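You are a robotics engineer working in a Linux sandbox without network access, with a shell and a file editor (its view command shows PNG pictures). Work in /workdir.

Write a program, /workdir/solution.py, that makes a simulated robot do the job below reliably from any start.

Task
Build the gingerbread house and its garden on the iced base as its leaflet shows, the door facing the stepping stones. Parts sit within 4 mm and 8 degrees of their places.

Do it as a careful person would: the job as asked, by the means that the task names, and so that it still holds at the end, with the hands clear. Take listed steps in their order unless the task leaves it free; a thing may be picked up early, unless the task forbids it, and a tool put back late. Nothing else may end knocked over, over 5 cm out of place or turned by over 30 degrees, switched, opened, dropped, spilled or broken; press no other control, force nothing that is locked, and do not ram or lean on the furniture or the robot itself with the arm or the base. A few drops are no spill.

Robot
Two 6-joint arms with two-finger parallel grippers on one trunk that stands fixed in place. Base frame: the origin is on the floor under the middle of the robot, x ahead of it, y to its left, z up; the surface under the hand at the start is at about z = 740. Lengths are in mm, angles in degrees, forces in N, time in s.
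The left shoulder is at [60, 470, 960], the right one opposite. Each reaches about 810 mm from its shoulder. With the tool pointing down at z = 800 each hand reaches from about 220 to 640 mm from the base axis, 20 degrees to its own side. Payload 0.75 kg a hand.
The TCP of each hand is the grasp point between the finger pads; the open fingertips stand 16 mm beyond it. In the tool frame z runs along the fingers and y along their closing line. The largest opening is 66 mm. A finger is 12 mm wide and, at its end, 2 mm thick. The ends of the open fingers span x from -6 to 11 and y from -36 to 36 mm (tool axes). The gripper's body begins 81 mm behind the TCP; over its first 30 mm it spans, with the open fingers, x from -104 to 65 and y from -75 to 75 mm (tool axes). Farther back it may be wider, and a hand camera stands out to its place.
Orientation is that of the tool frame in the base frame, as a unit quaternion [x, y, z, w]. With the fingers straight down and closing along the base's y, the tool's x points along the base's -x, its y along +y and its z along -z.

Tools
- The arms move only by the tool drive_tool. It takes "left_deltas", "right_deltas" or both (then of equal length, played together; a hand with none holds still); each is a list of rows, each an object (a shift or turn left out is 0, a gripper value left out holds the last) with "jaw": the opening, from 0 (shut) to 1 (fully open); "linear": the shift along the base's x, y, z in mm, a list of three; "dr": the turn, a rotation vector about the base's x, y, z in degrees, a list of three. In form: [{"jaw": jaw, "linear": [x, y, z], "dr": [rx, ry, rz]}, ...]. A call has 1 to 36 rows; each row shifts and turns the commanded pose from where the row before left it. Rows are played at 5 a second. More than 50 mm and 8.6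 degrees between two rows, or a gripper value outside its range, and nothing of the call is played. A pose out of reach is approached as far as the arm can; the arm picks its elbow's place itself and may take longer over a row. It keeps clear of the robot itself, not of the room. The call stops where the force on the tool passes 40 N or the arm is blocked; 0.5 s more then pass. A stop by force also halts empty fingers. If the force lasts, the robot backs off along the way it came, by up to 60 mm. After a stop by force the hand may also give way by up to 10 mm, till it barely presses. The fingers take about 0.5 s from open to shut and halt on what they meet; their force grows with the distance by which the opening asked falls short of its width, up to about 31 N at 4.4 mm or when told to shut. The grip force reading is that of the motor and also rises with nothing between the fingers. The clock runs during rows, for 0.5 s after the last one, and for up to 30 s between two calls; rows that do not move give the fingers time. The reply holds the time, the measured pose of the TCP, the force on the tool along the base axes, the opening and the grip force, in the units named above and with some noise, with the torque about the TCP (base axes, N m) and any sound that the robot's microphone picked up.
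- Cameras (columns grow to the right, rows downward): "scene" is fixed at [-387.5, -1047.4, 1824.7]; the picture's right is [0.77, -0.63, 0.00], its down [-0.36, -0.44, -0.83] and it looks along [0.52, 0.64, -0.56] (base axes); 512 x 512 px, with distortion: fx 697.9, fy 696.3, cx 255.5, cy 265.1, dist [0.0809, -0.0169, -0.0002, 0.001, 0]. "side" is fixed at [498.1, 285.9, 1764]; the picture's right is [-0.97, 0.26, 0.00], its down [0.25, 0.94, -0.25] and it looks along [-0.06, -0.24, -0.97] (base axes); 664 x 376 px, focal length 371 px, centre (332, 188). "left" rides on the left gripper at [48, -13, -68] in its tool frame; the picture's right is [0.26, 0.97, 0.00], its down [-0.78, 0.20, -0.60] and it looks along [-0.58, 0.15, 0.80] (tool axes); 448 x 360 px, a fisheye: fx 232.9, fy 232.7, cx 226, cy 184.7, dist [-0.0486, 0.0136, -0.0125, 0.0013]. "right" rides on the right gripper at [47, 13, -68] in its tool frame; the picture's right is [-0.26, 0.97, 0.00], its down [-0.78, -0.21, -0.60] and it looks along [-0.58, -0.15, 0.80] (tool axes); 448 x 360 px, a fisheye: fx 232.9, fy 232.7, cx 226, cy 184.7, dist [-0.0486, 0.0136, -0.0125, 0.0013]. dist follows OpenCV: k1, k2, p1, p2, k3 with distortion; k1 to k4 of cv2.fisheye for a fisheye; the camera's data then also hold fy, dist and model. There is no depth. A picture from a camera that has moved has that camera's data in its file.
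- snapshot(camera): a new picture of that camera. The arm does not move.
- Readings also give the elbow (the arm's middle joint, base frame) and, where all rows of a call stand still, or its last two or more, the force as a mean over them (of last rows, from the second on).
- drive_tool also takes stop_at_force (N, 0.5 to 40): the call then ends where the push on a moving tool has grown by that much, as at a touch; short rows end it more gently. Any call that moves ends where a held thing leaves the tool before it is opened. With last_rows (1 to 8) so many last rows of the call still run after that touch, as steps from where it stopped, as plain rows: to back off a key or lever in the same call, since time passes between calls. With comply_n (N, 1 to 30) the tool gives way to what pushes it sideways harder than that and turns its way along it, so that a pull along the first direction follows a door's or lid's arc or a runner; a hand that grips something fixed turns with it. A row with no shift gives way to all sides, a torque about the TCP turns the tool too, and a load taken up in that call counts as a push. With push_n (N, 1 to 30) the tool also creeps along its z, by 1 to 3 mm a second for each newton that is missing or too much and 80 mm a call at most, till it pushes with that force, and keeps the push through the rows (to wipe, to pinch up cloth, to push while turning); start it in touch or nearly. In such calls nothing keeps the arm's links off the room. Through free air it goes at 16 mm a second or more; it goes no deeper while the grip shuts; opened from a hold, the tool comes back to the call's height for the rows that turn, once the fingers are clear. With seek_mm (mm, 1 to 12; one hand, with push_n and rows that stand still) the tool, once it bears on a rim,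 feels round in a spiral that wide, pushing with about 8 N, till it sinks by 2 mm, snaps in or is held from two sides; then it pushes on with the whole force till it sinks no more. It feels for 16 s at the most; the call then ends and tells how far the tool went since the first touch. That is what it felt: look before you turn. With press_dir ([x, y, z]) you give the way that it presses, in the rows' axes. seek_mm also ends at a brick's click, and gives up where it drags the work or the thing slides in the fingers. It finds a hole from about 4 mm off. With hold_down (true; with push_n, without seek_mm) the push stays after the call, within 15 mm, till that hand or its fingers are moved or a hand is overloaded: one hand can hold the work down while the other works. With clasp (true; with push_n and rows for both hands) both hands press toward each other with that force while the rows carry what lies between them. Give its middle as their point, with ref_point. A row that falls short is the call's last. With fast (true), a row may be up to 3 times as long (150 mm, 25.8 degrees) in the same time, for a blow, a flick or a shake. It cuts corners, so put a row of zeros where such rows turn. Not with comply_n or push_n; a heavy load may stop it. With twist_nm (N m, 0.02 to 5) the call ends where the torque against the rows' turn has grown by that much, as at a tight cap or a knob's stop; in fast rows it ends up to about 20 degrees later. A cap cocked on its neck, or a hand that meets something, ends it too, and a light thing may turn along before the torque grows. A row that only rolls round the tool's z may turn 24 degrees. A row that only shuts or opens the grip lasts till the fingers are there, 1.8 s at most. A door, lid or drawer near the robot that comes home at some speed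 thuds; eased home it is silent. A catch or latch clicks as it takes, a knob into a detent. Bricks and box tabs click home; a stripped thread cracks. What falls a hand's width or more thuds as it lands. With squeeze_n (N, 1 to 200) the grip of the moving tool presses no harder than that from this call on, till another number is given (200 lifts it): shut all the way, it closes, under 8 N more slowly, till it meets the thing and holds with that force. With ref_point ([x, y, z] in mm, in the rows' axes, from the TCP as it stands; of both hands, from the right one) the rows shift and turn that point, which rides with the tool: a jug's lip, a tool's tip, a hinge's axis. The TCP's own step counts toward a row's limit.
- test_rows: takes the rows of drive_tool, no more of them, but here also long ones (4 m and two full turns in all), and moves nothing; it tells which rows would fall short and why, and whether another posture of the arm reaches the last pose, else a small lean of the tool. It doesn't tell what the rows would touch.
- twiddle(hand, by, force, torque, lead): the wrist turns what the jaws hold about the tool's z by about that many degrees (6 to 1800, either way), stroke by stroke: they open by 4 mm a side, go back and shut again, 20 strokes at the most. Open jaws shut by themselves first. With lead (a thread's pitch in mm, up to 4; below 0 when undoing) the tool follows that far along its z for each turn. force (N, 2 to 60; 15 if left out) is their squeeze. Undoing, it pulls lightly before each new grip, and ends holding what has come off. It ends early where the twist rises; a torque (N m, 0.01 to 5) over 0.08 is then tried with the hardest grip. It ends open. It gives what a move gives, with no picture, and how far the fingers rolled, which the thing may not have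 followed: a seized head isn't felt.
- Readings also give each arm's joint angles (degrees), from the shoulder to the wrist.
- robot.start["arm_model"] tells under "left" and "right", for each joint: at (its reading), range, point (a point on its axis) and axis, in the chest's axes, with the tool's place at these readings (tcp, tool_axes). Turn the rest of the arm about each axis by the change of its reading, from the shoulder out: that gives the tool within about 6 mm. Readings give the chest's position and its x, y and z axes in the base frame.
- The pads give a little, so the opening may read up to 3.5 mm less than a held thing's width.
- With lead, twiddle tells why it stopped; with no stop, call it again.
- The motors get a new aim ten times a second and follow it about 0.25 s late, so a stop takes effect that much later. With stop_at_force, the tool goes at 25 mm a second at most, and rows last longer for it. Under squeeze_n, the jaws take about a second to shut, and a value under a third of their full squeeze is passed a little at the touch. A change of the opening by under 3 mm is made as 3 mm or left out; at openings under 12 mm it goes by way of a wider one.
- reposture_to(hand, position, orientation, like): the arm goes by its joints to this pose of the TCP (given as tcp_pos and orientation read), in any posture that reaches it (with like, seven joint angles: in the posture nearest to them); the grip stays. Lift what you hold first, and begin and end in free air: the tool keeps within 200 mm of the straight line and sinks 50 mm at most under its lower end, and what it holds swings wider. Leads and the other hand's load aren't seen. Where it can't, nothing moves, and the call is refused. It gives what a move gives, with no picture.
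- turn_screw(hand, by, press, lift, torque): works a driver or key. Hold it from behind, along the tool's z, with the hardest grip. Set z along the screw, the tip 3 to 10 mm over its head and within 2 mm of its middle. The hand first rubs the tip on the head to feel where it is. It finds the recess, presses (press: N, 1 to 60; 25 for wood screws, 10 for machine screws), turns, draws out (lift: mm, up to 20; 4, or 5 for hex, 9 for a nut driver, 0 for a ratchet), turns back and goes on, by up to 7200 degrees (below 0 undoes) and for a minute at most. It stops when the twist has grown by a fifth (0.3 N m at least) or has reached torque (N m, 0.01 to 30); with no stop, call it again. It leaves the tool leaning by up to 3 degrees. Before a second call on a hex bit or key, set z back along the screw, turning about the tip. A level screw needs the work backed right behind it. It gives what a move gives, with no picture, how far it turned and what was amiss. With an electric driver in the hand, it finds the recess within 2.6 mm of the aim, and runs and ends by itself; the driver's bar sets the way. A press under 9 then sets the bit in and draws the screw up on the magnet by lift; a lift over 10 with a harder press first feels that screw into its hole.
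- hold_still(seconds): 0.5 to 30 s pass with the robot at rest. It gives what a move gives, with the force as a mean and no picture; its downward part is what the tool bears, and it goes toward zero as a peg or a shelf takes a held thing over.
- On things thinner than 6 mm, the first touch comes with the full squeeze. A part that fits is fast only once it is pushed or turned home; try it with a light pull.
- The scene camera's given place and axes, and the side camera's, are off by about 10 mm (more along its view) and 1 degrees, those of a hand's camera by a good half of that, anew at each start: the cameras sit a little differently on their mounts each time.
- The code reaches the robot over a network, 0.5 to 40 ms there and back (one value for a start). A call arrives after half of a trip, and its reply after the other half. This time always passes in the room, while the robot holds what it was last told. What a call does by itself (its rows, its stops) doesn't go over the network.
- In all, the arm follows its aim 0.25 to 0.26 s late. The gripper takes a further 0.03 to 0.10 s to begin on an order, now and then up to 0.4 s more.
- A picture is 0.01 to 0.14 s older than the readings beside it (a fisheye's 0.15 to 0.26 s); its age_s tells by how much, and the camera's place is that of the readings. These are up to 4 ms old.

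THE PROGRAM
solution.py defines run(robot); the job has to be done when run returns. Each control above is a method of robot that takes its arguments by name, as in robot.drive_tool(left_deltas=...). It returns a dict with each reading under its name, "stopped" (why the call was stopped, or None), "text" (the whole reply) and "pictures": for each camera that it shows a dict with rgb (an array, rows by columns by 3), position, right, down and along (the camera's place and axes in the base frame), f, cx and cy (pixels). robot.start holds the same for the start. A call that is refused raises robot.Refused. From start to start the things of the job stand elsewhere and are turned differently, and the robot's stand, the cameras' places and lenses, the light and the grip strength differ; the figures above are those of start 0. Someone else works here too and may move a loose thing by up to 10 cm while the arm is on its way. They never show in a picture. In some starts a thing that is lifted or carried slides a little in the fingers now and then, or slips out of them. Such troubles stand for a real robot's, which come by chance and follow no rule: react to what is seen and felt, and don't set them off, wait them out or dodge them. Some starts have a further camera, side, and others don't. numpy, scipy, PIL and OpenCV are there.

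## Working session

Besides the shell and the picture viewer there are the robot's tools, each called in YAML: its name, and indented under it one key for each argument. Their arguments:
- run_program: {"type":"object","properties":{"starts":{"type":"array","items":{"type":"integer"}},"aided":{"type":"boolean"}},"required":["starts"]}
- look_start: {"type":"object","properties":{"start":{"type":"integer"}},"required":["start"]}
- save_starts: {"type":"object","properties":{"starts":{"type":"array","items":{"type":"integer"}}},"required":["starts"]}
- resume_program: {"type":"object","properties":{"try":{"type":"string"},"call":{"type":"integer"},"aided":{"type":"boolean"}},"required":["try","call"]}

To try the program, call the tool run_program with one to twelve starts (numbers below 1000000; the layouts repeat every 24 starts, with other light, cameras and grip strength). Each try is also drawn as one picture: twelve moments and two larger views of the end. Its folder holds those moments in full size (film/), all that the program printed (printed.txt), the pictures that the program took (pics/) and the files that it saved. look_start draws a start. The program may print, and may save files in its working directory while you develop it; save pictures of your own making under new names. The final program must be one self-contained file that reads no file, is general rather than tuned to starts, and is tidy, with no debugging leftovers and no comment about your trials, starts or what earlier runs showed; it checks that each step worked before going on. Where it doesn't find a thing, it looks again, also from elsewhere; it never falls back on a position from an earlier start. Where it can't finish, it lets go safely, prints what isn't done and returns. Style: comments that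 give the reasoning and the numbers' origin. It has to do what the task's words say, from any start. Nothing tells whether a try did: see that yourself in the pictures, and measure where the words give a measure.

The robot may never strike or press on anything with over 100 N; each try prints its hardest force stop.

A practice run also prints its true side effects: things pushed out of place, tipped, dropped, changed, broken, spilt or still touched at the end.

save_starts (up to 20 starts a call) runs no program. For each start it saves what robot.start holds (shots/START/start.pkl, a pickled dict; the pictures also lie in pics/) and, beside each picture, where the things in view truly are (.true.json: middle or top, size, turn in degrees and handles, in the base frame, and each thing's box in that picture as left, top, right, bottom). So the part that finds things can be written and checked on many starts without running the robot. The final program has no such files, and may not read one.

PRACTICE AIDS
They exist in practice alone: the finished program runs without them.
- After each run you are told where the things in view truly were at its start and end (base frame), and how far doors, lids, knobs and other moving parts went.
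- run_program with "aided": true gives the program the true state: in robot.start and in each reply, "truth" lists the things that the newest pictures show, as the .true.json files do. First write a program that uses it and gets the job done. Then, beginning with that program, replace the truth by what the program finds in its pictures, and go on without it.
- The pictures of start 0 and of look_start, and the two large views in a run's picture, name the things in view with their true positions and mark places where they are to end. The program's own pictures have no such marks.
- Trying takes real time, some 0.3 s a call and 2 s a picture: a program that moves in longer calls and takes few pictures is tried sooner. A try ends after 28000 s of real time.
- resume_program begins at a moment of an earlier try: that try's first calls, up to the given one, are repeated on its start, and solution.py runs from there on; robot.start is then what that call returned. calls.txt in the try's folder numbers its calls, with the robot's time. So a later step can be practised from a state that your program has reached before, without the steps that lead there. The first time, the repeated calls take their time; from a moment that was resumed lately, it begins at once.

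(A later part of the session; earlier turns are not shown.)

```bash
cd /workdir; cat src/f_arm.py src/g_bench.py src/h_calibrate.py
```

```text
# ---------------------------------------------------------------------------------------------
# One arm
# ---------------------------------------------------------------------------------------------

# Plates need a firm hold, or they turn between the pads. Sweets crack under the full squeeze, and
# soft ones keep a dent from 7 N on, which a light squeeze passes a little at the touch.
SQUEEZE = {**dict.fromkeys(PLATES, 25.0),
           'roof': 7.0, 'candy stick': 7.0, 'lollipop': 6.0, 'stem': 4.0, 'cap': 4.0}
# The squeezes of two hands add up, and from about 55 N they crush a plate. A first touch may come
# with the full squeeze whatever limit is set, so a taker only shuts to this opening: 6 to 15 N.
LIGHT = 3.6


class Arm(Chain):
    """Drives the true tool pose: the joint readings plus `zero`, which calibration finds."""
    # Measured against the readings: a joint sticks till its order leads it by so many degrees.
    STICK = np.array([0.15, 0.9, 0.35, 0.15, 0.19, 0.14])

    def __init__(self, robot, name):
        super().__init__(name)
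        self.robot, self.name = robot, name
        self.zero, self.trim, self.stick = np.zeros(6), np.zeros(6), self.STICK
        self.load, self.hold = None, None   # the thing in the hand, and its pose in the tool frame
        self.grasp, self.width = None, 0.0   # the tool's pose on it as meant, and its width there
        self.faults = 0   # how often the load has failed to go in with this hold
        self.claim = None   # postures that the other arm has to keep out of
        self.read(robot.start)
        picture = robot.start['pictures'][name]
        camera = shift(*picture['position'])
        camera[:3, :3] = Rotation.from_matrix(
            np.transpose([picture[axis] for axis in ('right', 'down', 'along')])).as_matrix()
        self.mount = self.given_mount = inverse(self.pose) @ camera
        self.home = shift(300, -300 * self.sign, 1000) @ aim(35 * self.sign)
        self.order = self.pose   # the pose that the robot is commanded to

    def read(self, reply):
        """The joint angles come rounded to 0.1 degrees; the tool's reading sharpens them."""
        q = np.delete(reply[f'{self.name}_joint angles'], 2)
        tool = shift(*reply[f'{self.name}_tcp_pos'])
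        tool[:3, :3] = Rotation.from_quat(reply[f'{self.name}_orientation']).as_matrix()
        self.reading = q + np.linalg.lstsq(
            np.vstack([np.eye(6), self.jacobian(q)]),
            np.r_[np.zeros(6), difference(self.forward(q), tool)], rcond=None)[0]
        self.gap, self.force = reply[f'{self.name}_finger_gap'], reply[f'{self.name}_grip_force']
        if self.load:
            self.load.pose = self.pose @ self.hold

    @property
    def q(self):
        return self.reading + self.zero

    @property
    def pose(self):
        return self.forward(self.q)

    def balls(self, q=None, gap=None, loaded=True):
        """The hand, the forearm and the load as balls in the room, for one or many postures."""
        frames = self.links(self.q if q is None else q)
        hand = hand_balls(self.gap if gap is None else gap)
        if self.load and loaded:
            hand = np.vstack([hand, carried(self.hold, PART_BALLS[self.load.kind])])
        return np.concatenate([carried(frames[-1], hand), carried(frames[2], FOREARM_BALLS)], -2)

    def reserved(self):
        """The balls where the arm is, and where it has said that it is about to go."""
        postures = self.q if self.claim is None else np.vstack([self.q, self.claim])
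        return self.balls(postures).reshape(-1, 4)

    def holds(self, width):
        """Whether the fingers stand on something that wide. The pads give by some millimetres."""
        return 0.6 * width - 2 < self.gap < width + 2.5

    def check_load(self):
        if self.load and not self.holds(self.width):
            self.load.lost, self.load = True, None
            raise Trouble(f'the {self.name} hand has lost its load')

    def anchor(self):
        """Command the arm, in absolute terms, to where it stands.

        Rows are relative, and the robot drops without a word what it cannot do of them: near a
        limit, near itself, after a stop. All later rows would then be off by as much.
        """
        q = np.clip(self.solve(self.pose), JOINT_LOW, JOINT_HIGH)
        order = self.order_for(q)
        with contextlib.suppress(self.robot.Refused):   # the other hand may be too near
            self.read(self.robot.reposture_to(
                hand=self.name, position=order[:3, 3].tolist(),
                orientation=Rotation.from_matrix(order[:3, :3]).as_quat().tolist(),
                like=np.insert(q - self.zero, 2, 0).tolist()))
            self.order = order

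    def play(self, orders, gap=None, lag=35.0, **options):
        """Send poses (as the robot reads them) as rows. The tool may trail them by `lag`."""
        rows, poses = [], [self.order]
        for order in orders:
            step = difference(poses[-1], order)
            count = int(max(norm(step[:3]) / 49, norm(step[3:]) / 8.5)) + 1
            row = {'linear': (step[:3] / count).tolist(), 'dr': (step[3:] / count).tolist()}
            rows += [row if gap is None else {**row, 'jaw': min(gap / OPEN, 1.0)}] * count
            poses += [moved(order, -step * k / count) for k in reversed(range(count))]
        for first in range(0, len(rows), 36):
            reply = self.robot.drive_tool(**{f'{self.name}_deltas': rows[first:first + 36]},
                                          **options)
            self.read(reply)
            self.order = poses[min(first + 36, len(rows))]
            behind = apart(self.order, self.forward(self.reading)) > lag
            if reply['stopped'] or behind:
                self.order = self.forward(self.reading)
                self.anchor()
            self.check_load()
            if reply['stopped'] or behind:
                raise Trouble(f'the {self.name} arm did not get there: {reply["stopped"] or "it lags"}')

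    def order_for(self, q, lead=0.0):
        """The order that holds the joints at q, where shoulder and elbow sag under the arm."""
        frames = self.links(q)
        levers = [norm(frames[-1][..., :2, 3] + 3 * frames[4][..., :2, 3]
                       - 4 * frames[k][..., :2, 3]) / 4 for k in (1, 2)]
        sag = np.multiply.outer(levers[0], [0, -0.002, 0, 0, 0, 0])
        sag += np.multiply.outer(levers[1], [0, 0, -0.0014, 0, 0, 0])
        return self.forward(q - self.zero + sag + self.trim + lead)

    def follow(self, path, gap=None, free=True):
        """Go through joint postures, one a row, leading each joint by its friction.

        In free air, what a joint misses by tells its sag and its friction at this place.
        """
        ways = np.transpose([courses(steps) for steps in np.diff([self.q, *path], axis=0).T])
        orders = list(self.order_for(path, self.stick * ways))
        # The last row takes the lead off again, or the joints would creep on.
        self.play(orders + [orders[-1], self.order_for(path[-1])], gap)
        if free and apart(self.forward(path[-1]), self.pose) < 9:   # else something held it back
            miss = 0.25 * np.clip(path[-1] - self.q, -0.6, 0.6)
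            self.trim += miss
            self.stick = np.clip(self.stick + miss * ways[-1], 0.5 * self.STICK, 2 * self.STICK)

    def straight(self, pose, pace):
        """Postures along the straight line to a pose, `pace` mm a row and slower at its end."""
        step = difference(self.pose, pose)
        rows = max(norm(step[:3]) / pace, norm(step[3:]) / min(pace, 7.0))
        return self.solve(np.array([moved(self.pose, step * share) for share in eased(rows)]))

    def glide(self, pose, pace=10.0, free=True):
        self.follow(self.straight(pose, pace), free=free)

    def settle(self, pose, within):
        """Try again, a few times at most. Each try scatters by 0.7 mm sideways and 1 mm in height."""
        for _ in range(3):
            if norm(difference(self.pose, pose) * [1, 1, 0.6, 1, 1, 1]) > within:
                self.follow(self.solve(pose)[None])

    def grip(self, gap, squeeze=18.0):
        self.play([self.order], gap, squeeze_n=squeeze)

    def shut_on(self, kind, width, shared):
        """Returns whether the fingers have met the part, which the other hand may hold as well."""
        if shared and kind in PLATES and width < 8:
            self.grip(LIGHT, 200)
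            self.play([self.order] * 2)
            return self.force > 2.5 and self.holds(width)
        gap = self.gap
        self.grip(0, min(SQUEEZE[kind], 10) if shared else SQUEEZE[kind])
        return self.gap < gap - 2 and self.holds(width)


def courses(steps):
    """For each of a joint's steps: the way it is going, or 0 where it hardly goes anywhere."""
    runs = np.r_[0, np.cumsum(np.diff(np.sign(steps)) != 0)]
    return np.clip(np.bincount(runs, steps)[runs] / 0.05, -1, 1)


def eased(rows):
    """Shares of a way that takes `rows` rows at full speed, with a soft start and a softer end."""
    speeds = np.r_[0.4, 0.75, np.ones(int(max(np.ceil(rows - 2.4), 0))), 0.7, 0.4, 0.15]
    speeds = speeds if rows > 1.2 else np.array([0.5, 0.5, 0.2])
    return np.cumsum(speeds) / speeds.sum()


# ---------------------------------------------------------------------------------------------
# The bench: what stands where, and how the arms get about without touching it
# ---------------------------------------------------------------------------------------------

def ball_gaps(a, b):
    """The least gap between each cloud of balls in a and the one cloud b."""
    squares = (a[..., None, :3] ** 2).sum(-1) + (b[:, :3] ** 2).sum(-1) - 2 * a[..., :3] @ b[:, :3].T
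    return (np.sqrt(np.maximum(squares, 0)) - a[..., 3:] - b[:, 3]).min((-1, -2))


def gap_to(balls, things):
    """The least gap between each cloud of balls and these things, as far as it is under 30 mm."""
    points, gaps = balls[..., :3], np.full(balls.shape[:-2], 30.0)
    low, high = points.reshape(-1, 3).min(0) - 70, points.reshape(-1, 3).max(0) + 70
    for thing in things:
        if norm(thing.centre - np.clip(thing.centre, low, high)) < norm(thing.size):
            gaps = np.minimum(gaps, (thing.distance(points) - balls[..., 3]).min(-1))
    return gaps


def from_side(way, weight=0.06):
    """A wish for Bench.post: to be seen from that direction."""
    return lambda ways, _: weight * angle_between(ways, way)


def across(pose, rise=0.7, weight=0.12):
    """A wish for Bench.post: to see a plate, or what a hand holds, from either of its faces."""
    sides = unit(np.outer([1, -1], pose[:3, 1]) + rise * Z)
    return lambda ways, _: weight * angle_between(ways[:, None], sides).min(1)


class Bench:
    ROOMY = 22.0   # the gap kept on free moves: the arm strays up to 10 mm from its path
    ALOOF = 34.0   # the gap kept from the other arm: nearer, the robot cuts moves short

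    def __init__(self, robot):
        self.robot = robot
        self.arms = [Arm(robot, name) for name in ('left', 'right')]
        self.things = []
        self.base = self.rack = None
        # Till the table is surveyed: keep over the tallest part, and short of a leaning leaflet.
        self.floor, self.far_end = TABLE + 115, 650.0
        self.left_end, self.right_end = np.inf, -np.inf   # of the room for the kit
        self.idle = self.setbacks = 0   # the steps, and the mishaps, since a part last went in
        self.random = np.random.default_rng(0)
        self.balance = {arm: np.ones(3, np.float32) for arm in self.arms}

    def other(self, arm):
        return self.arms[arm is self.arms[0]]

    def whim(self, shape=None):
        """A chance cost that grows while nothing gets done, so that no plan fails over and over."""
        return (1.5 * self.setbacks + 0.5 * max(self.idle - 5, 0)) * self.random.random(shape)

    def standing(self, *but):
        """The things that are in no hand."""
        loads = [arm.load for arm in self.arms]
        return [thing for thing in self.things if thing not in but and thing not in loads]

    def clearance(self, balls, things):
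        """The least gap between each cloud of balls and the room with these things in it."""
        x, y, z = np.moveaxis(balls[..., :3], -1, 0)
        gaps = np.minimum(z - self.floor, np.maximum(x - 170, z - 835))   # the robot's platform
        gaps = np.minimum(gaps, np.hypot(x - 20, y) - 60)                 # its post
        shoulders = np.stack([x - 60, np.abs(y) - 470, np.maximum(z - 980, 0)], -1)
        gaps = np.minimum(gaps, norm(shoulders) - 100)                    # and its shoulders
        gaps = np.minimum(gaps, 0.9 * (self.far_end - x) + 0.42 * (z - TABLE))
        # To the left of the rack stands someone else's work, up to 80 mm high.
        beside = np.maximum(self.left_end - y, 310 - x)
        gaps = np.minimum(gaps, np.maximum(beside, z - TABLE - 80))
        return np.minimum((gaps - balls[..., 3]).min(-1), gap_to(balls, things))

    def room_for(self, arm, q, gap=None, mind_other=True):
        """The gap that an arm would have in each posture, from the room and the other arm."""
        balls = arm.balls(q, gap)
        gaps = self.clearance(balls, self.standing())
        if not mind_other:
            return gaps
        return np.minimum(gaps, ball_gaps(balls, self.other(arm).reserved()) * self.ROOMY / self.ALOOF)

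    def detours(self, arm, goal, tight):
        """Lists of postures through which a way may lead, the plainest first.

        A tight end is best left, or come to, from above or along the fingers.
        """
        def off(pose, up, back):
            return [arm.solve(arm.lifted(pose @ shift(z=-back), up))] if up or back else []

        def length(ends):
            return sum(sum(end) or 300 * (gap < self.ROOMY - 3) for end, gap in zip(ends, tight))

        ends = [(0, 0), (50, 0), (0, 50), (110, 0), (50, 70)]
        for first, last in sorted(itertools.product(ends, ends), key=length):
            yield off(arm.pose, *first) + off(goal, *last)
        random = np.random.default_rng(0)
        for spread in np.linspace(0, 1, 24):
            first, last = (off(pose, random.uniform(10, 90), random.uniform(0, 70))[0]
                           for pose in (arm.pose, goal))
            middle = (first + last) / 2 + random.normal(size=6) * 25 * spread
            middle[:3] += (arm.solve(arm.home) - middle)[:3] * random.uniform(0.3, 1)
            yield [first, np.clip(middle, JOINT_LOW, JOINT_HIGH), last]

    def way(self, arm, goal, gap, roomy):
        """Joint postures, one a row, that lead to the goal pose clear of everything, or None.

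        Near its ends, where it is slow, a way may be as tight as those ends are.
        """
        start, end = arm.q, arm.solve(goal)
        width = max(arm.gap, gap or 0)
        tight = self.room_for(arm, np.array([start, end]), width) - 2.5
        for corners in self.detours(arm, goal, tight) if self.room_for(arm, end, gap) > 0 else []:
            corners = np.array([start, *corners, end])
            fine = np.vstack([np.linspace(a, b, int(np.abs(b - a).max() / 2) + 2)[:-1]
                              for a, b in zip(corners[:-1], corners[1:])] + [end])
            poses = arm.forward(fine)
            shifts = norm(np.diff(poses[:, :3, 3], axis=0))
            turns = np.degrees(norm(np.diff(poses[:, :3, :3], axis=0).reshape(-1, 9)) / np.sqrt(2))
            gone = np.r_[0, np.cumsum(np.maximum(shifts, 2 * turns))]
            leeway = 0.25 * np.maximum(np.array([gone, gone[-1] - gone]) - 45, 0)
            needed = np.minimum(roomy, (tight[:, None] + leeway).min(0))
            if all((self.room_for(arm, fine[k::5], width) >= needed[k::5]).all()
                   for k in (0, 2, 4) if k < len(fine)):
                pace = np.interp(needed[1:], (6, self.ROOMY), (0.3, 1))
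                rows = np.max([shifts / 44, turns / 7.6, np.abs(np.diff(fine, axis=0)).max(1) / 10],
                              axis=0)
                rows = np.r_[0, np.cumsum(rows / pace + 1e-6)]
                at = eased(rows[-1]) * rows[-1]
                return np.transpose([np.interp(at, rows, joint) for joint in fine.T])
        return None

    def travel(self, arm, goal, gap=None, shoo=True, must=True):
        """A free move. The other arm goes home first if it is in the way and may be shooed."""
        other = self.other(arm)
        crowded = shoo and ball_gaps(arm.balls(arm.solve(goal), gap), other.balls()) < self.ALOOF
        path = None if crowded else self.way(arm, goal, gap, self.ROOMY)
        if path is None and shoo:
            with contextlib.suppress(Trouble):
                self.send_home(other)
            path = self.way(arm, goal, gap, self.ROOMY)
        if path is None and must:
            path = self.way(arm, goal, gap, self.ROOMY / 2)
        if path is None and must and goal is not arm.home:
            self.send_home(arm)
            path = self.way(arm, goal, gap, self.ROOMY / 2)
        if path is not None:
            arm.trim *= 0.6   # what was learnt at one spot holds only in part at the next
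            arm.anchor()
            arm.follow(path, gap)
        elif must:
            raise Trouble(f'no free way for the {arm.name} arm')
        return path is not None

    def send_home(self, arm):
        if norm(difference(arm.pose, arm.home)) > 25:
            self.travel(arm, arm.home, shoo=False)

    def snap(self, arm):
        """A picture from where the arm stands. The still row first brings fresh readings."""
        arm.play([arm.order])
        picture = self.robot.snapshot(camera=arm.name)['pictures'][arm.name]
        hands = np.vstack([arm.balls(loaded=False)[:2 * len(FINGER)],
                           self.other(arm).balls(loaded=False)])
        view = View(picture, arm.pose @ arm.mount, hands)
        view.balance = self.balance[arm]
        return view

    def look(self, *args, **options):
        return self.snap(self.post(*args, **options))

    def post(self, spots, arms=None, distances=(170, 220, 280), wish=from_side(Z), but=(), shoo=True):
        """Send an empty hand to the best place from which its camera sees these points.

        `wish` adds a cost, in seconds of travel, for each way to the eye and its posture.
        """
        spots = np.reshape(spots, (-1, 3))
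        distance, slope, bearing, roll = grid(distances, (5, 20, 35, 50, 65, 80), span(0, 330, 30),
                                              span(0, 330, 30))
        # The fingers fill the picture's lower half, so the middle goes 16 degrees above its axis.
        cameras = (shift(*spots.mean(0)) @ turn(2, bearing) @ turn(1, slope) @ shift(z=distance)
                   @ turn(0, 180) @ turn(2, roll) @ turn(0, -16))
        offers = []
        for arm in arms or [arm for arm in self.arms if not arm.load]:
            poses = cameras @ inverse(arm.mount)
            index = np.flatnonzero(arm.slack(poses) > 5)
            q = arm.solve(poses[index])
            costs = np.abs(q - arm.q).max(1) / 45 + (distance[index] - distances[0]) / 25
            costs += wish(unit(cameras[index, :3, 3] - spots.mean(0)), q) + self.whim(len(q))
            offers += [(cost, i, self.arms.index(arm), poses[i], False)
                       for cost, i in zip(costs, index)]
        # Each offer is weighed roughly, then with what hides the points, then tried.
        heapq.heapify(offers)
        things, sight, tries = [t for t in self.things if t not in but], {}, 0
        while offers and tries < 10:
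            cost, i, side, pose, weighed = heapq.heappop(offers)
            arm = self.arms[side]
            q, blockers = arm.solve(pose), self.other(arm).balls(loaded=False)
            if not weighed:
                if (side, i // 12) not in sight:
                    sight[side, i // 12] = in_sight(cameras[i, :3, 3], spots, blockers, things).mean()
                if sight[side, i // 12] > 0.15 and self.room_for(arm, q, OPEN, not shoo) > self.ROOMY:
                    crowded = ball_gaps(arm.balls(q, OPEN), blockers) < self.ALOOF
                    cost += 8 * (1 - sight[side, i // 12]) + 3 * crowded
                    heapq.heappush(offers, (cost, i, side, pose, True))
                continue
            with contextlib.suppress(Trouble):
                if self.travel(arm, pose, OPEN, shoo, must=tries > 3):
                    return arm
            tries += 1
        raise Trouble('no place to look from')


# ---------------------------------------------------------------------------------------------
# Calibration on the iced base
# ---------------------------------------------------------------------------------------------

class Calibration:
    """Finds each arm's joint offsets and camera mount from many views of the base.

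    The task gives the tool as 2 to 6 degrees off its readings and a hand camera as some
    millimetres and half a degree off its mount; DOUBT shares that out over the twelve unknowns.
    """
    DOUBT = np.array([1.2, 0.5, 0.5, 2.5, 1.5, 2.5, 4.0, 4.0, 8.0, 0.6, 0.6, 0.6])
    SCATTER = np.array([0.3, 0.3, 0.3, 0.06, 0.06, 0.06])   # of a pose, due to the readings

    def __init__(self, arms):
        self.arms, self.sightings, self.values = arms, [], np.zeros(25)
        self.moves = [0]   # the sightings before which the base has been moved

    def add(self, arm, view, fit):
        """Take in one fit of the base, update the arms and return the base's pose."""
        weights = np.linalg.cholesky(np.linalg.inv(
            np.linalg.inv(fit.information + 1e-3 * np.eye(6)) + np.diag(self.SCATTER ** 2))).T
        self.sightings.append((self.arms.index(arm), arm.reading, weights, fit.pose,
                               inverse(fit.pose) @ view.pose))
        worst, result = self.solve(self.moves)
        if worst > 6:   # someone has moved the base: find out when
            splits = [self.moves + [k] for k in range(self.moves[-1] + 1, len(self.sightings))]
            for moves in splits:
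                trial = self.solve(moves)[1]
                if trial.cost < result.cost - 15:
                    result, self.moves = trial, moves
        self.values = result.x[:25]
        for each, values in zip(self.arms, self.values[:24].reshape(2, 12)):
            each.zero, each.mount = values[:6], each.given_mount @ nudge(values[6:])
        return flat(*result.x[-3:], TABLE + self.values[24])

    def base_moved(self):
        self.moves = sorted({*self.moves, len(self.sightings)})

    def solve(self, moves):
        side, readings, weights, rough, seen = (np.array(a) for a in zip(*self.sightings))
        stay = np.searchsorted(moves, np.arange(len(side)), 'right') - 1

        def errors(values):
            cameras = np.zeros((len(side), 4, 4))
            for k, (arm, own) in enumerate(zip(self.arms, values[:24].reshape(2, 12))):
                cameras[side == k] = (arm.forward(readings[side == k] + own[:6])
                                      @ arm.given_mount @ nudge(own[6:]))
            places = flat(*values[25:].reshape(-1, 3)[stay].T, TABLE + values[24])
            off = seen @ inverse(cameras) @ places
            turns = np.degrees(off[:, [2, 0, 1], [1, 2, 0]] - off[:, [1, 2, 0], [2, 0, 1]]) / 2
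            misfit = np.einsum('nij,nj->ni', weights, np.c_[off[:, :3, 3], turns])
            return np.r_[values[:25] / np.r_[self.DOUBT, self.DOUBT, 1.0], misfit.ravel()]

        first = np.c_[rough[moves, :2, 3], yaw_of(rough[moves])]
        result = least_squares(errors, np.r_[self.values, first.ravel()], method='lm')
        return np.abs(result.fun).max(), result
```

```bash
cd /workdir; cat src/i_survey.py src/j_grasps.py
```

```text
# ---------------------------------------------------------------------------------------------
# Finding things
# ---------------------------------------------------------------------------------------------

def upright(kind, pose):
    """Whether this is a plate that stands in a slot."""
    return kind in PLATES and pose[2, 2] > 0.8


def misfit(thing, pose):
    """How far a part is from a pose: mm at its middle, and degrees. A round part may spin."""
    angle = norm(difference(thing.pose, pose)[3:])
    if SOLIDS[thing.kind][0].thick is None:
        angle = angle_between(thing.pose[:3, 2], pose[:3, 2])
    return norm(thing.centre - apply(pose, thing.middle)), angle


class Surveyor(Bench):
    """The bench, with the means to find out what stands where."""
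    # Points to look at so that the pictures cover all of the table that the arms can reach.
    LOOKOUTS = [(500, -40), (290, -40), (660, -130), (660, -360), (470, -230), (480, -420),
                (280, -330), (280, 180), (430, 290), (610, 270)]

    def __init__(self, robot):
        super().__init__(robot)
        self.calibration = Calibration(self.arms)
        self.missing = []   # the parts whose place is not known
        self.overviews = 0

    def base_in(self, view):
        """The base's pose in one view, free in all six ways: the camera's own errors go in too."""
        others = self.standing(self.base) + [arm.load for arm in self.arms if arm.load]
        if self.base:
            fit = Fit('base', self.base.pose, [view], [4, 4, 3, 1, 1, 1.5], others)
            if fit.match > 0.75 and fit.count > 60:
                return fit
        fits = [Fit('base', pose, [view], [8, 8, 12, 4, 4, 2])
                for pose in sweep('base', flat(0, 0, 0), [view])]
        fits = [fit for fit in fits if fit.match > 0.7 and fit.count > 90]
        return max(fits, key=lambda fit: fit.match * fit.count, default=None)

    def calibrate(self, rounds):
        """Look at the base from postures as unlike each other as may be."""
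        for arm in self.arms:
            seen, lookouts = [], itertools.cycle([(520, -30), (480, 90), (520, -130), (360, 0)])

            def unlike(ways, q):
                apart = [norm((q - earlier) * [1.5, 1.5, 1, 1, 1, 0.5]) for earlier in seen]
                steep = angle_between(ways, Z)
                return np.maximum(steep - 35, 0) / 4 - (np.min(apart, 0) / 12 if seen else 0)

            fit = self.base
            for _ in range(rounds + 5):
                spot = np.r_[self.base.centre[:2] if fit else next(lookouts), TABLE + BASE_TOP + 1]
                view = self.look(spot, [arm], (215, 260, 340) if fit else (300, 380), unlike)
                fit = self.base_in(view)
                if fit:
                    seen.append(arm.q)
                    self.place_base(self.calibration.add(arm, view, fit))
                    self.weigh_colours(arm, view, fit)
                if len(seen) == rounds:
                    break
            else:
                raise Trouble('the iced base was not found')

    def weigh_colours(self, arm, view, fit):
        """The icing is white: it tells the camera's colour cast."""
        x, y = grid(span(-120, 120, 12), span(-84, 84, 12))
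        points = apply(fit.pose, np.c_[x, y, 0 * x + BASE_TOP])
        pixels = view.project(points[view.shows(points, self.standing(self.base))])
        rgb = sample(view.rgb, pixels[None])[0]
        rgb = rgb[(rgb.max(1) < 250) & (rgb[:, 2] > np.median(rgb[:, 2]) - 15)]
        if len(rgb) > 20:
            self.balance[arm] = (self.balance[arm] + np.median(rgb[:, 1:2] / rgb, axis=0)) / 2

    def place_base(self, pose):
        if not self.base:
            self.base = Thing('base', pose)
            self.things.append(self.base)
        for thing in self.things:
            if thing.seat is not None:
                thing.pose = pose @ thing.seat
        self.base.pose = pose

    def fit(self, kind, guess, views, but=(), loose=1.0):
        """Fit a thing that rests on something: it slides and turns more than it tips or rises."""
        pivot, spread = shift(*Thing(kind, guess).centre), [3, 3, 1, 1.5, 1.5, 3]
        if upright(kind, guess):
            pivot, spread = guess, [3, 1, 0.7, 3, 1, 1.5]
        elif kind == 'lollipop':
            down = TABLE + BALL_RADIUS - guess[2, 3]   # a ball that is so low lies on the table
            guess = raised(guess, down * (down > -5))
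            pivot, spread = shift(*guess[:3, 3]), [3, 3, 0.2 if down > -5 else 2, 6, 6, 6]
        elif kind not in RESTS:
            spread = [3, 3, 0.2, 0.03, 0.03, 2]
        others = [thing for thing in self.things if thing not in but]
        return Fit(kind, guess, views, loose * np.array(spread), others, pivot)

    def survey(self):
        """Find the kit's holders and all its parts."""
        self.things, self.missing = [self.base], [kind for kind, _ in PARTS]
        views = self.overview()
        guesses = flat(*grid(span(730, 930, 4), span(-150, 250, 4)), 0)   # it faces the robot
        self.things.append(self.best_fit(
            'leaflet', guesses[[agreements('leaflet', guesses, views, 3).argmax()]], views).thing)
        self.find_rack(views)
        self.far_end, self.left_end = np.inf, self.rack.centre[1] + 125
        guesses = sweep('block', flat(0, 0, 0), views, self.things, 3, self.resting_on(False, 30))
        self.things.append(self.best_fit('block', guesses, views).thing)
        self.right_end = self.things[-1].centre[1] - 115   # the table ends soon after the block
        self.find_missing(views)
        self.floor = TABLE

    def overview(self):
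        """Pictures of the whole table, each time from other places."""
        offset = 45 * bool(self.overviews) * turn(2, 137.5 * self.overviews)[:3, 0]
        views, self.overviews = [], self.overviews + 1
        for spot in self.LOOKOUTS:
            with contextlib.suppress(Trouble):
                views.append(self.look([*spot, TABLE + 20] + offset, distances=(260, 300, 340)))
        return views

    def best_fit(self, kind, guesses, views, but=(), least=0.25):
        fits = [self.fit(kind, guess, views, but) for guess in guesses]
        if not fits or max(fit.match for fit in fits) < least:
            raise Trouble(f'the {kind} was not found')
        return max(fits, key=lambda fit: fit.match)

    def find_rack(self, views):
        """Find the rack and its plates.

        Adds slanting views to the list: from above, a plate in the rack is a mere line.
        """
        rough = self.best_fit('rack', sweep('rack', flat(0, 0, 0), views, self.things, 1), views,
                              least=0).pose
        rough = rough @ turn(2, 180 * (rough[0, 0] < 0))
        views += [self.look(apply(rough, [x, 0, 50]), distances=(200, 240, 280),
                            wish=from_side(Z - lean * rough[:3, 0], 0.4))
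                  for x, lean in ((-110, 1.1), (-60, 0.6), (20, 0.6), (100, 0.6))]
        # One slot looks like the next, so only the rack's ends tell where its middle is, and it
        # takes the plates to tell which parts of it are in sight.
        guesses, known = rough @ shift(span(-82, 82, 41)), len(self.things)
        self.rack = self.best_fit('rack', guesses, views[-4:]).thing
        self.things.append(self.rack)
        self.find_racked(views)
        slots = np.array([thing.pose[:3, 3] for thing in self.things[known + 1:]]).reshape(-1, 3)
        holding = (np.abs(apply(inverse(guesses), slots)[..., 0]) < 135).all(1)
        self.rack.pose = self.best_fit('rack', guesses[holding], views[-4:], [self.rack]).pose
        self.find_racked(views)

    def find_missing(self, views):
        self.find_racked(views)
        for x, lean in ((100, -0.5), (-100, -0.8), (0, 0.5), (100, 0.5)):   # plates hide each other
            if set(self.missing) & set(PLATES):
                with contextlib.suppress(Trouble):
                    way = np.sign(self.rack.pose[0, 0]) * self.rack.pose[:3, 0]
                    spots = self.rack.centre + x * way + np.outer((-30, 0, 30), Y) + 55 * Z
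                    views = views + [self.look(spots, wish=from_side(Z + lean * way, 0.3))]
                    self.find_racked(views[-1:])
        for kind in sorted(self.missing, key=lambda kind: kind == 'stem'):   # the faintest is last
            with contextlib.suppress(Trouble):
                self.things.append(Thing(kind, self.search(kind, views)))
                self.missing.remove(kind)

    def resting_on(self, holder, margin=4.0):
        """Tells where something can lie: on the bare table, or else on a holder's bare top."""
        things = self.standing()

        def allowed(ground):
            low, high = (ground * [1, 1, 0] + (TABLE + height) * Z for height in (3, 24))
            if holder:
                taken = [t.distance(high, margin) < margin for t in things if t.kind in RESTS]
                return ~np.any(taken, axis=0) & np.any(
                    [t.distance(low, 0.1) <= 0 for t in things if t.kind in HOLDERS], axis=0)
            return np.all([t.distance(low, margin) >= margin for t in things]
                          + [ground[..., 1] < self.left_end], axis=0)
        return allowed

    def find_racked(self, views):
        """Look for the missing plates in the rack's slots, in the views that face each slot best."""
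        fits = []
        for slot in RACK_SLOTS:
            line = apply(self.rack.pose, np.c_[[slot] * 9, span(-88, 88, 22), [45] * 9])

            def worth(view):
                ways = view.eye - line
                facing = np.minimum(np.abs(unit(ways) @ self.rack.pose[:3, 0]), 0.55)
                return view.shows(line, self.things) @ (facing / norm(ways) ** 2)

            best = sorted(views, key=worth)[-4:]
            for kind in sorted(set(self.missing) & set(PLATES)):
                room = 96 - SOLIDS[kind][0].size[0]
                places, leans = grid(span(-room, room, 2), (-9, 0, 9))
                poses = self.rack.pose @ flat(slot, places, 90, RACK_FLOOR) @ turn(0, leans)
                scores = agreements(kind, poses, best, 2)
                while scores.max() > 2.4 * len(best):
                    peak = scores.argmax()
                    scores[np.abs(places - places[peak]) < (100 - room) * 0.6] = 0
                    fits.append(self.fit(kind, poses[peak], best))
        # A third of the samples find some edge by chance; what counts is how many more do.
        for fit in sorted(fits, key=lambda fit: (0.35 - fit.match) * fit.count):
            if (fit.thing.kind in self.missing and self.plausible(fit.thing)
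                    and fit.match > (0.35 if len(views) > 1 else 0.55) and fit.count > 25):
                self.missing.remove(fit.thing.kind)
                self.things.append(fit.thing)

    def lying(self, kind, views):
        """Batches of poses at which a part may lie, the likeliest ways of lying first."""
        for holder in (True, False) if kind in ('cap', 'candy stick') else (False, True):
            level, allowed = TABLE + 19 * holder, self.resting_on(holder)
            for rest in RESTS[kind][::-1 if kind == 'stem' else 1]:
                yield sweep(kind, raised(rest, level), views, self.things, 4, allowed)
            if kind == 'lollipop':   # over an edge or leaning in the block's hole: go by its ball
                for height, lean in [(BALL_RADIUS, 75)] + [(30, 25)] * holder:
                    for ball in sweep(kind, shift(z=level + height), views, self.things, 1,
                                      allowed):
                        yield ball @ turn(2, span(0, 340, 20)) @ turn(0, lean)
        yield [self.base.pose @ seat for each, seat in PARTS if each == kind]
        yield sweep(kind, raised(RESTS[kind][0], TABLE + 19), views, self.things, 4)

    def search(self, kind, views):
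        """The pose of a part of this kind that is not among the known things."""
        def nearest(spot):
            return [view for view in sorted(views, key=lambda view: norm(view.eye - spot))
                    if view.shows(spot[None])[0]][:3]

        batches = ([self.fit(kind, guess, nearest(Thing(kind, guess).centre)) for guess in batch]
                   for batch in self.lying(kind, views))
        for fits in batches:
            fits = [fit for fit in fits if fit.share > 0.3 and self.plausible(fit.thing)]
            for fit in sorted(fits, key=lambda fit: -fit.share)[:2]:
                fit = self.confirm(fit)
                if fit:
                    return fit.pose
        raise Trouble(f'a {kind} was not found')

    def plausible(self, part):
        """Whether a part can be there: it rests on something, and passes through nothing."""
        core = apply(part.pose, PART_BALLS[part.kind][:, :3])
        skin = apply(part.pose, np.vstack(list(EDGES[part.kind].values()))[:, :3])
        rests = np.min([skin[:, 2] - TABLE] + [thing.distance(skin) for thing in self.things]) < 6
        return rests and all(thing.distance(part.centre[None])[0] > 0 if thing.kind in HOLDERS
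                             else (thing.distance(core) < 2).mean() < 0.2 for thing in self.things)

    def refit(self, kind, guess, views, but=(), looseness=(1, 3, 6)):
        """Fit a part that may have shifted or tipped: ever more loosely till it matches well.

        A plate slides along its slot, and leans in it by up to 12 degrees, or by twice that if it
        was knocked; a lollipop rolls. A loose fit may slide along the line of sight, so it has to
        match clearly better.
        """
        best, steps = (-1, None), [shift()]
        if upright(kind, guess):
            steps += [*turn(0, [-8, 8, -18, 18]), *shift([-10, 10, -20, 20])]
        elif kind == 'lollipop' and len(looseness) > 1:
            steps += [*inverse(guess) @ shift(*guess[:3, 3]) @ turn(2, span(0, 340, 20)) @ turn(0, 80)]
        for loose in looseness:
            for step in steps if loose == looseness[0] else steps[:1]:
                fit = self.fit(kind, guess @ step, views, but, loose)
                if loose > 1:
                    fit = self.fit(kind, fit.pose, views, but, 1.5)
                score = fit.match * (fit.count > 12) - 0.025 * (loose - 1)
                score -= min(norm(difference(shift(), step)) / 400, 0.06)
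                best = max(best, (score, fit), key=lambda pair: pair[0])
                if score > 0.72:
                    break
            if best[0] > (0.45 if upright(kind, guess) else 0.7):
                break
        return best[1]

    def examine(self, thing, enough):
        """Fit a part in a close look. One picture hardly tells distance, so a part that is not
        quite as thought gets a second, from aside. A standing stem is a mere disc from above.
        """
        def first(ways, _):
            return 0.1 * np.abs(angle_between(ways, Z) - 28 * (thing.kind == 'stem'))

        def aside(ways, q):
            apart = angle_between(ways, views[0].eye - thing.centre)
            return 0.15 * np.abs(apart - 45) + first(ways, q) / 3

        spots, views = apply(thing.pose, PART_BALLS[thing.kind][:, :3]), []
        for wish in (across(thing.pose, 1.0) if upright(thing.kind, thing.pose) else first, aside):
            views.append(self.look(spots, wish=wish, but=[thing]))
            fit = self.refit(thing.kind, thing.pose, views, [thing])
            if fit.match > enough and misfit(thing, fit.pose)[0] < 3.5:
                break
        return fit

    def confirm(self, fit):
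        """Bear a fit out by close looks."""
        try:
            fit = self.examine(fit.thing, 0.8)
        except Trouble:
            return None
        sure = fit.match > (0.64 if fit.thing.kind == 'stem' else 0.5) and fit.count > 20
        if fit.thing.kind == 'cap':   # only the dark hole in its underside tells which way up it is
            view, ring = fit.views[0], apply(turn(2, span(0, 315, 45)), 8 * X)
            red = sample(view.rgb, view.project(fit.thing.centre + 7 * Z + [0 * ring, ring]))[..., 0]
            sure &= (red[0, 0] < 0.6 * np.median(red[1])) == (fit.pose[2, 2] < 0)
        return fit if sure and self.plausible(fit.thing) else None


# ---------------------------------------------------------------------------------------------
# The ways to hold each kind
# ---------------------------------------------------------------------------------------------

# The turns that leave a part looking the same.
SPINS = turn(2, span(0, 345, 15))
SYMMETRY = {kind: turn(2, [0, 180]) for kind in PLATES}
SYMMETRY.update({'roof': shift()[None], 'lollipop': SPINS, 'stem': SPINS, 'cap': SPINS,
                 'candy stick': np.vstack([SPINS, SPINS @ turn(0, 180)])})


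def unseen(kind, holds, margin=0.0):
    """An endless cost where a hold turns a lollipop's stick away from the hand's camera."""
    return np.where((kind == 'lollipop') & (holds[..., 0, 2] > 0.1 - margin), np.inf, 0)


def fingertips(past=0.0):
    """Turns a frame into a tool pose whose fingertips reach `past` beyond that frame's origin."""
    return shift(-TIP_X, 0, np.asarray(past) - TIP_Z)


class Grasps:
    """Tool poses in a part's frame, with the part's width there and a cost for a poor hold.

    Each stands for all that its part's symmetry makes of it, as the hand cannot tell those apart.
    """

    def __init__(self, kind, *sets):
        tools, widths, costs = (np.concatenate(column) for column in zip(*sets))
        balls = carried(tools, hand_balls(widths + 6))
        free = (Thing(kind, shift()).distance(balls[..., :3], 20) - balls[..., 3]).min(-1) > 0.5
        self.kind, self.tools, self.widths, self.costs = kind, tools[free], widths[free], costs[free]

    def around(self, pose):
        """The tool poses at a part, by grasp and by symmetry."""
        return pose @ SYMMETRY[self.kind] @ self.tools[:, None]


def by_faces(solid):
    """A plate between the pads, from any side. Off its middle, a push turns it in the grip."""
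    step = max(solid.size[0] / 4, 6.5)
    tilts = np.r_[span(-60, 60, 10), span(80, 280, 20)]
    x, z, tilt, roll = grid(step * np.arange(4), span(6, 2 * solid.size[2], 0.8 * step), tilts,
                            (0, 180))
    tools = shift(x, 0, z) @ aim(0, tilt, roll) @ fingertips()
    across, back = grid((-4, 0, 4), (1, 5, 9, 13, 17))
    pad = apply(tools, np.c_[TIP_X + across, 0 * back, TIP_Z - back])
    inside = solid.planar(pad[..., 0], pad[..., 2]) < 0
    cover, root = inside.mean(1), apply(tools, [TIP_X, 0, TIP_Z - 30])
    keep = (cover > 0.55) & (inside[:, back < 6].mean(1) > 0.8)
    keep &= solid.planar(root[:, 0], root[:, 2]) > -3   # no deeper than the hand backs off
    costs = 4 * (1 - cover) + np.abs(pad[..., 0].mean(1)) / 12
    return tools[keep], np.full(keep.sum(), solid.thick), costs[keep]


def by_rim(solid):
    """A plate that has fallen flat, between two places on its rim that face each other."""
    points, normals = along(np.vstack([solid.outline, solid.outline[:1]]), 6)
    i, j = np.nonzero(norm(points[:, None] - points) > 0)
    line = points[i] - points[j]
    slant = np.maximum(angle_between(line, normals[i]), angle_between(-line, normals[j]))
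    middle = (points[i] + points[j]) / 2
    costs = 6 + slant / 6 + norm(middle - solid.centre[::2]) / 10
    good = np.flatnonzero((slant < 24) & (norm(line) < OPEN - 5) & (middle[:, 0] >= 0)
                          & (solid.planar(*middle.T) < -2))
    pick, tilt = grid(good[np.argsort(costs[good])[:40]], (-30, -15, 0, 15, 30))
    past = solid.thick / 2 - 1 - TIP_HALF * np.abs(np.sin(np.radians(tilt)))
    frames = shift(middle[pick, 0], 0, middle[pick, 1]) @ turn(0, 90)
    tools = frames @ aim(heading(line[pick]) - 90, tilt) @ fingertips(past)
    return (np.vstack([tools, tools @ shift(2 * TIP_X) @ turn(2, 180)]),
            np.tile(norm(line[pick]), 2), np.tile(costs[pick], 2))


def about_axis(width, heights, pasts, tilts, bearings=(0,), rolls=(0, 180), axis=(0, 0, 0)):
    """A round part, at these heights on its axis. The farther past that, the safer the hold."""
    height, past, bearing, tilt, roll = grid(heights, pasts, bearings, tilts, rolls)
    tools = shift(*axis[:2], height) @ aim(bearing, tilt, roll) @ fingertips(past)
    return tools, np.full(len(tools), width), 0.4 * (max(pasts) - past) + 0.02 * np.abs(height)


GRASPS = {kind: Grasps(kind, by_faces(SOLIDS[kind][0]), by_rim(SOLIDS[kind][0])) for kind in PLATES}
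GRASPS.update({kind: Grasps(kind, about_axis(*how)) for kind, how in {
    'roof': (19.0, [17], [2, 5], [0, 10, 20, *span(30, 54, 4)], span(0, 345, 15), (0, 180), KNOB),
    'candy stick': (9.0, [0, -22], [1, 2.5, 4], span(40, 140, 10)),
    'lollipop': (23.0, [0], [2, 4], [*span(0, 60, 5), *span(70, 150, 10)], [0], span(0, 345, 15)),
    'stem': (18.0, [19, 24], [3, 6], span(0, 130, 5)),
    'cap': (28.5, [5.5], [2, 3, 4], [*span(0, 50, 5), *span(130, 180, 10)])}.items()})
```

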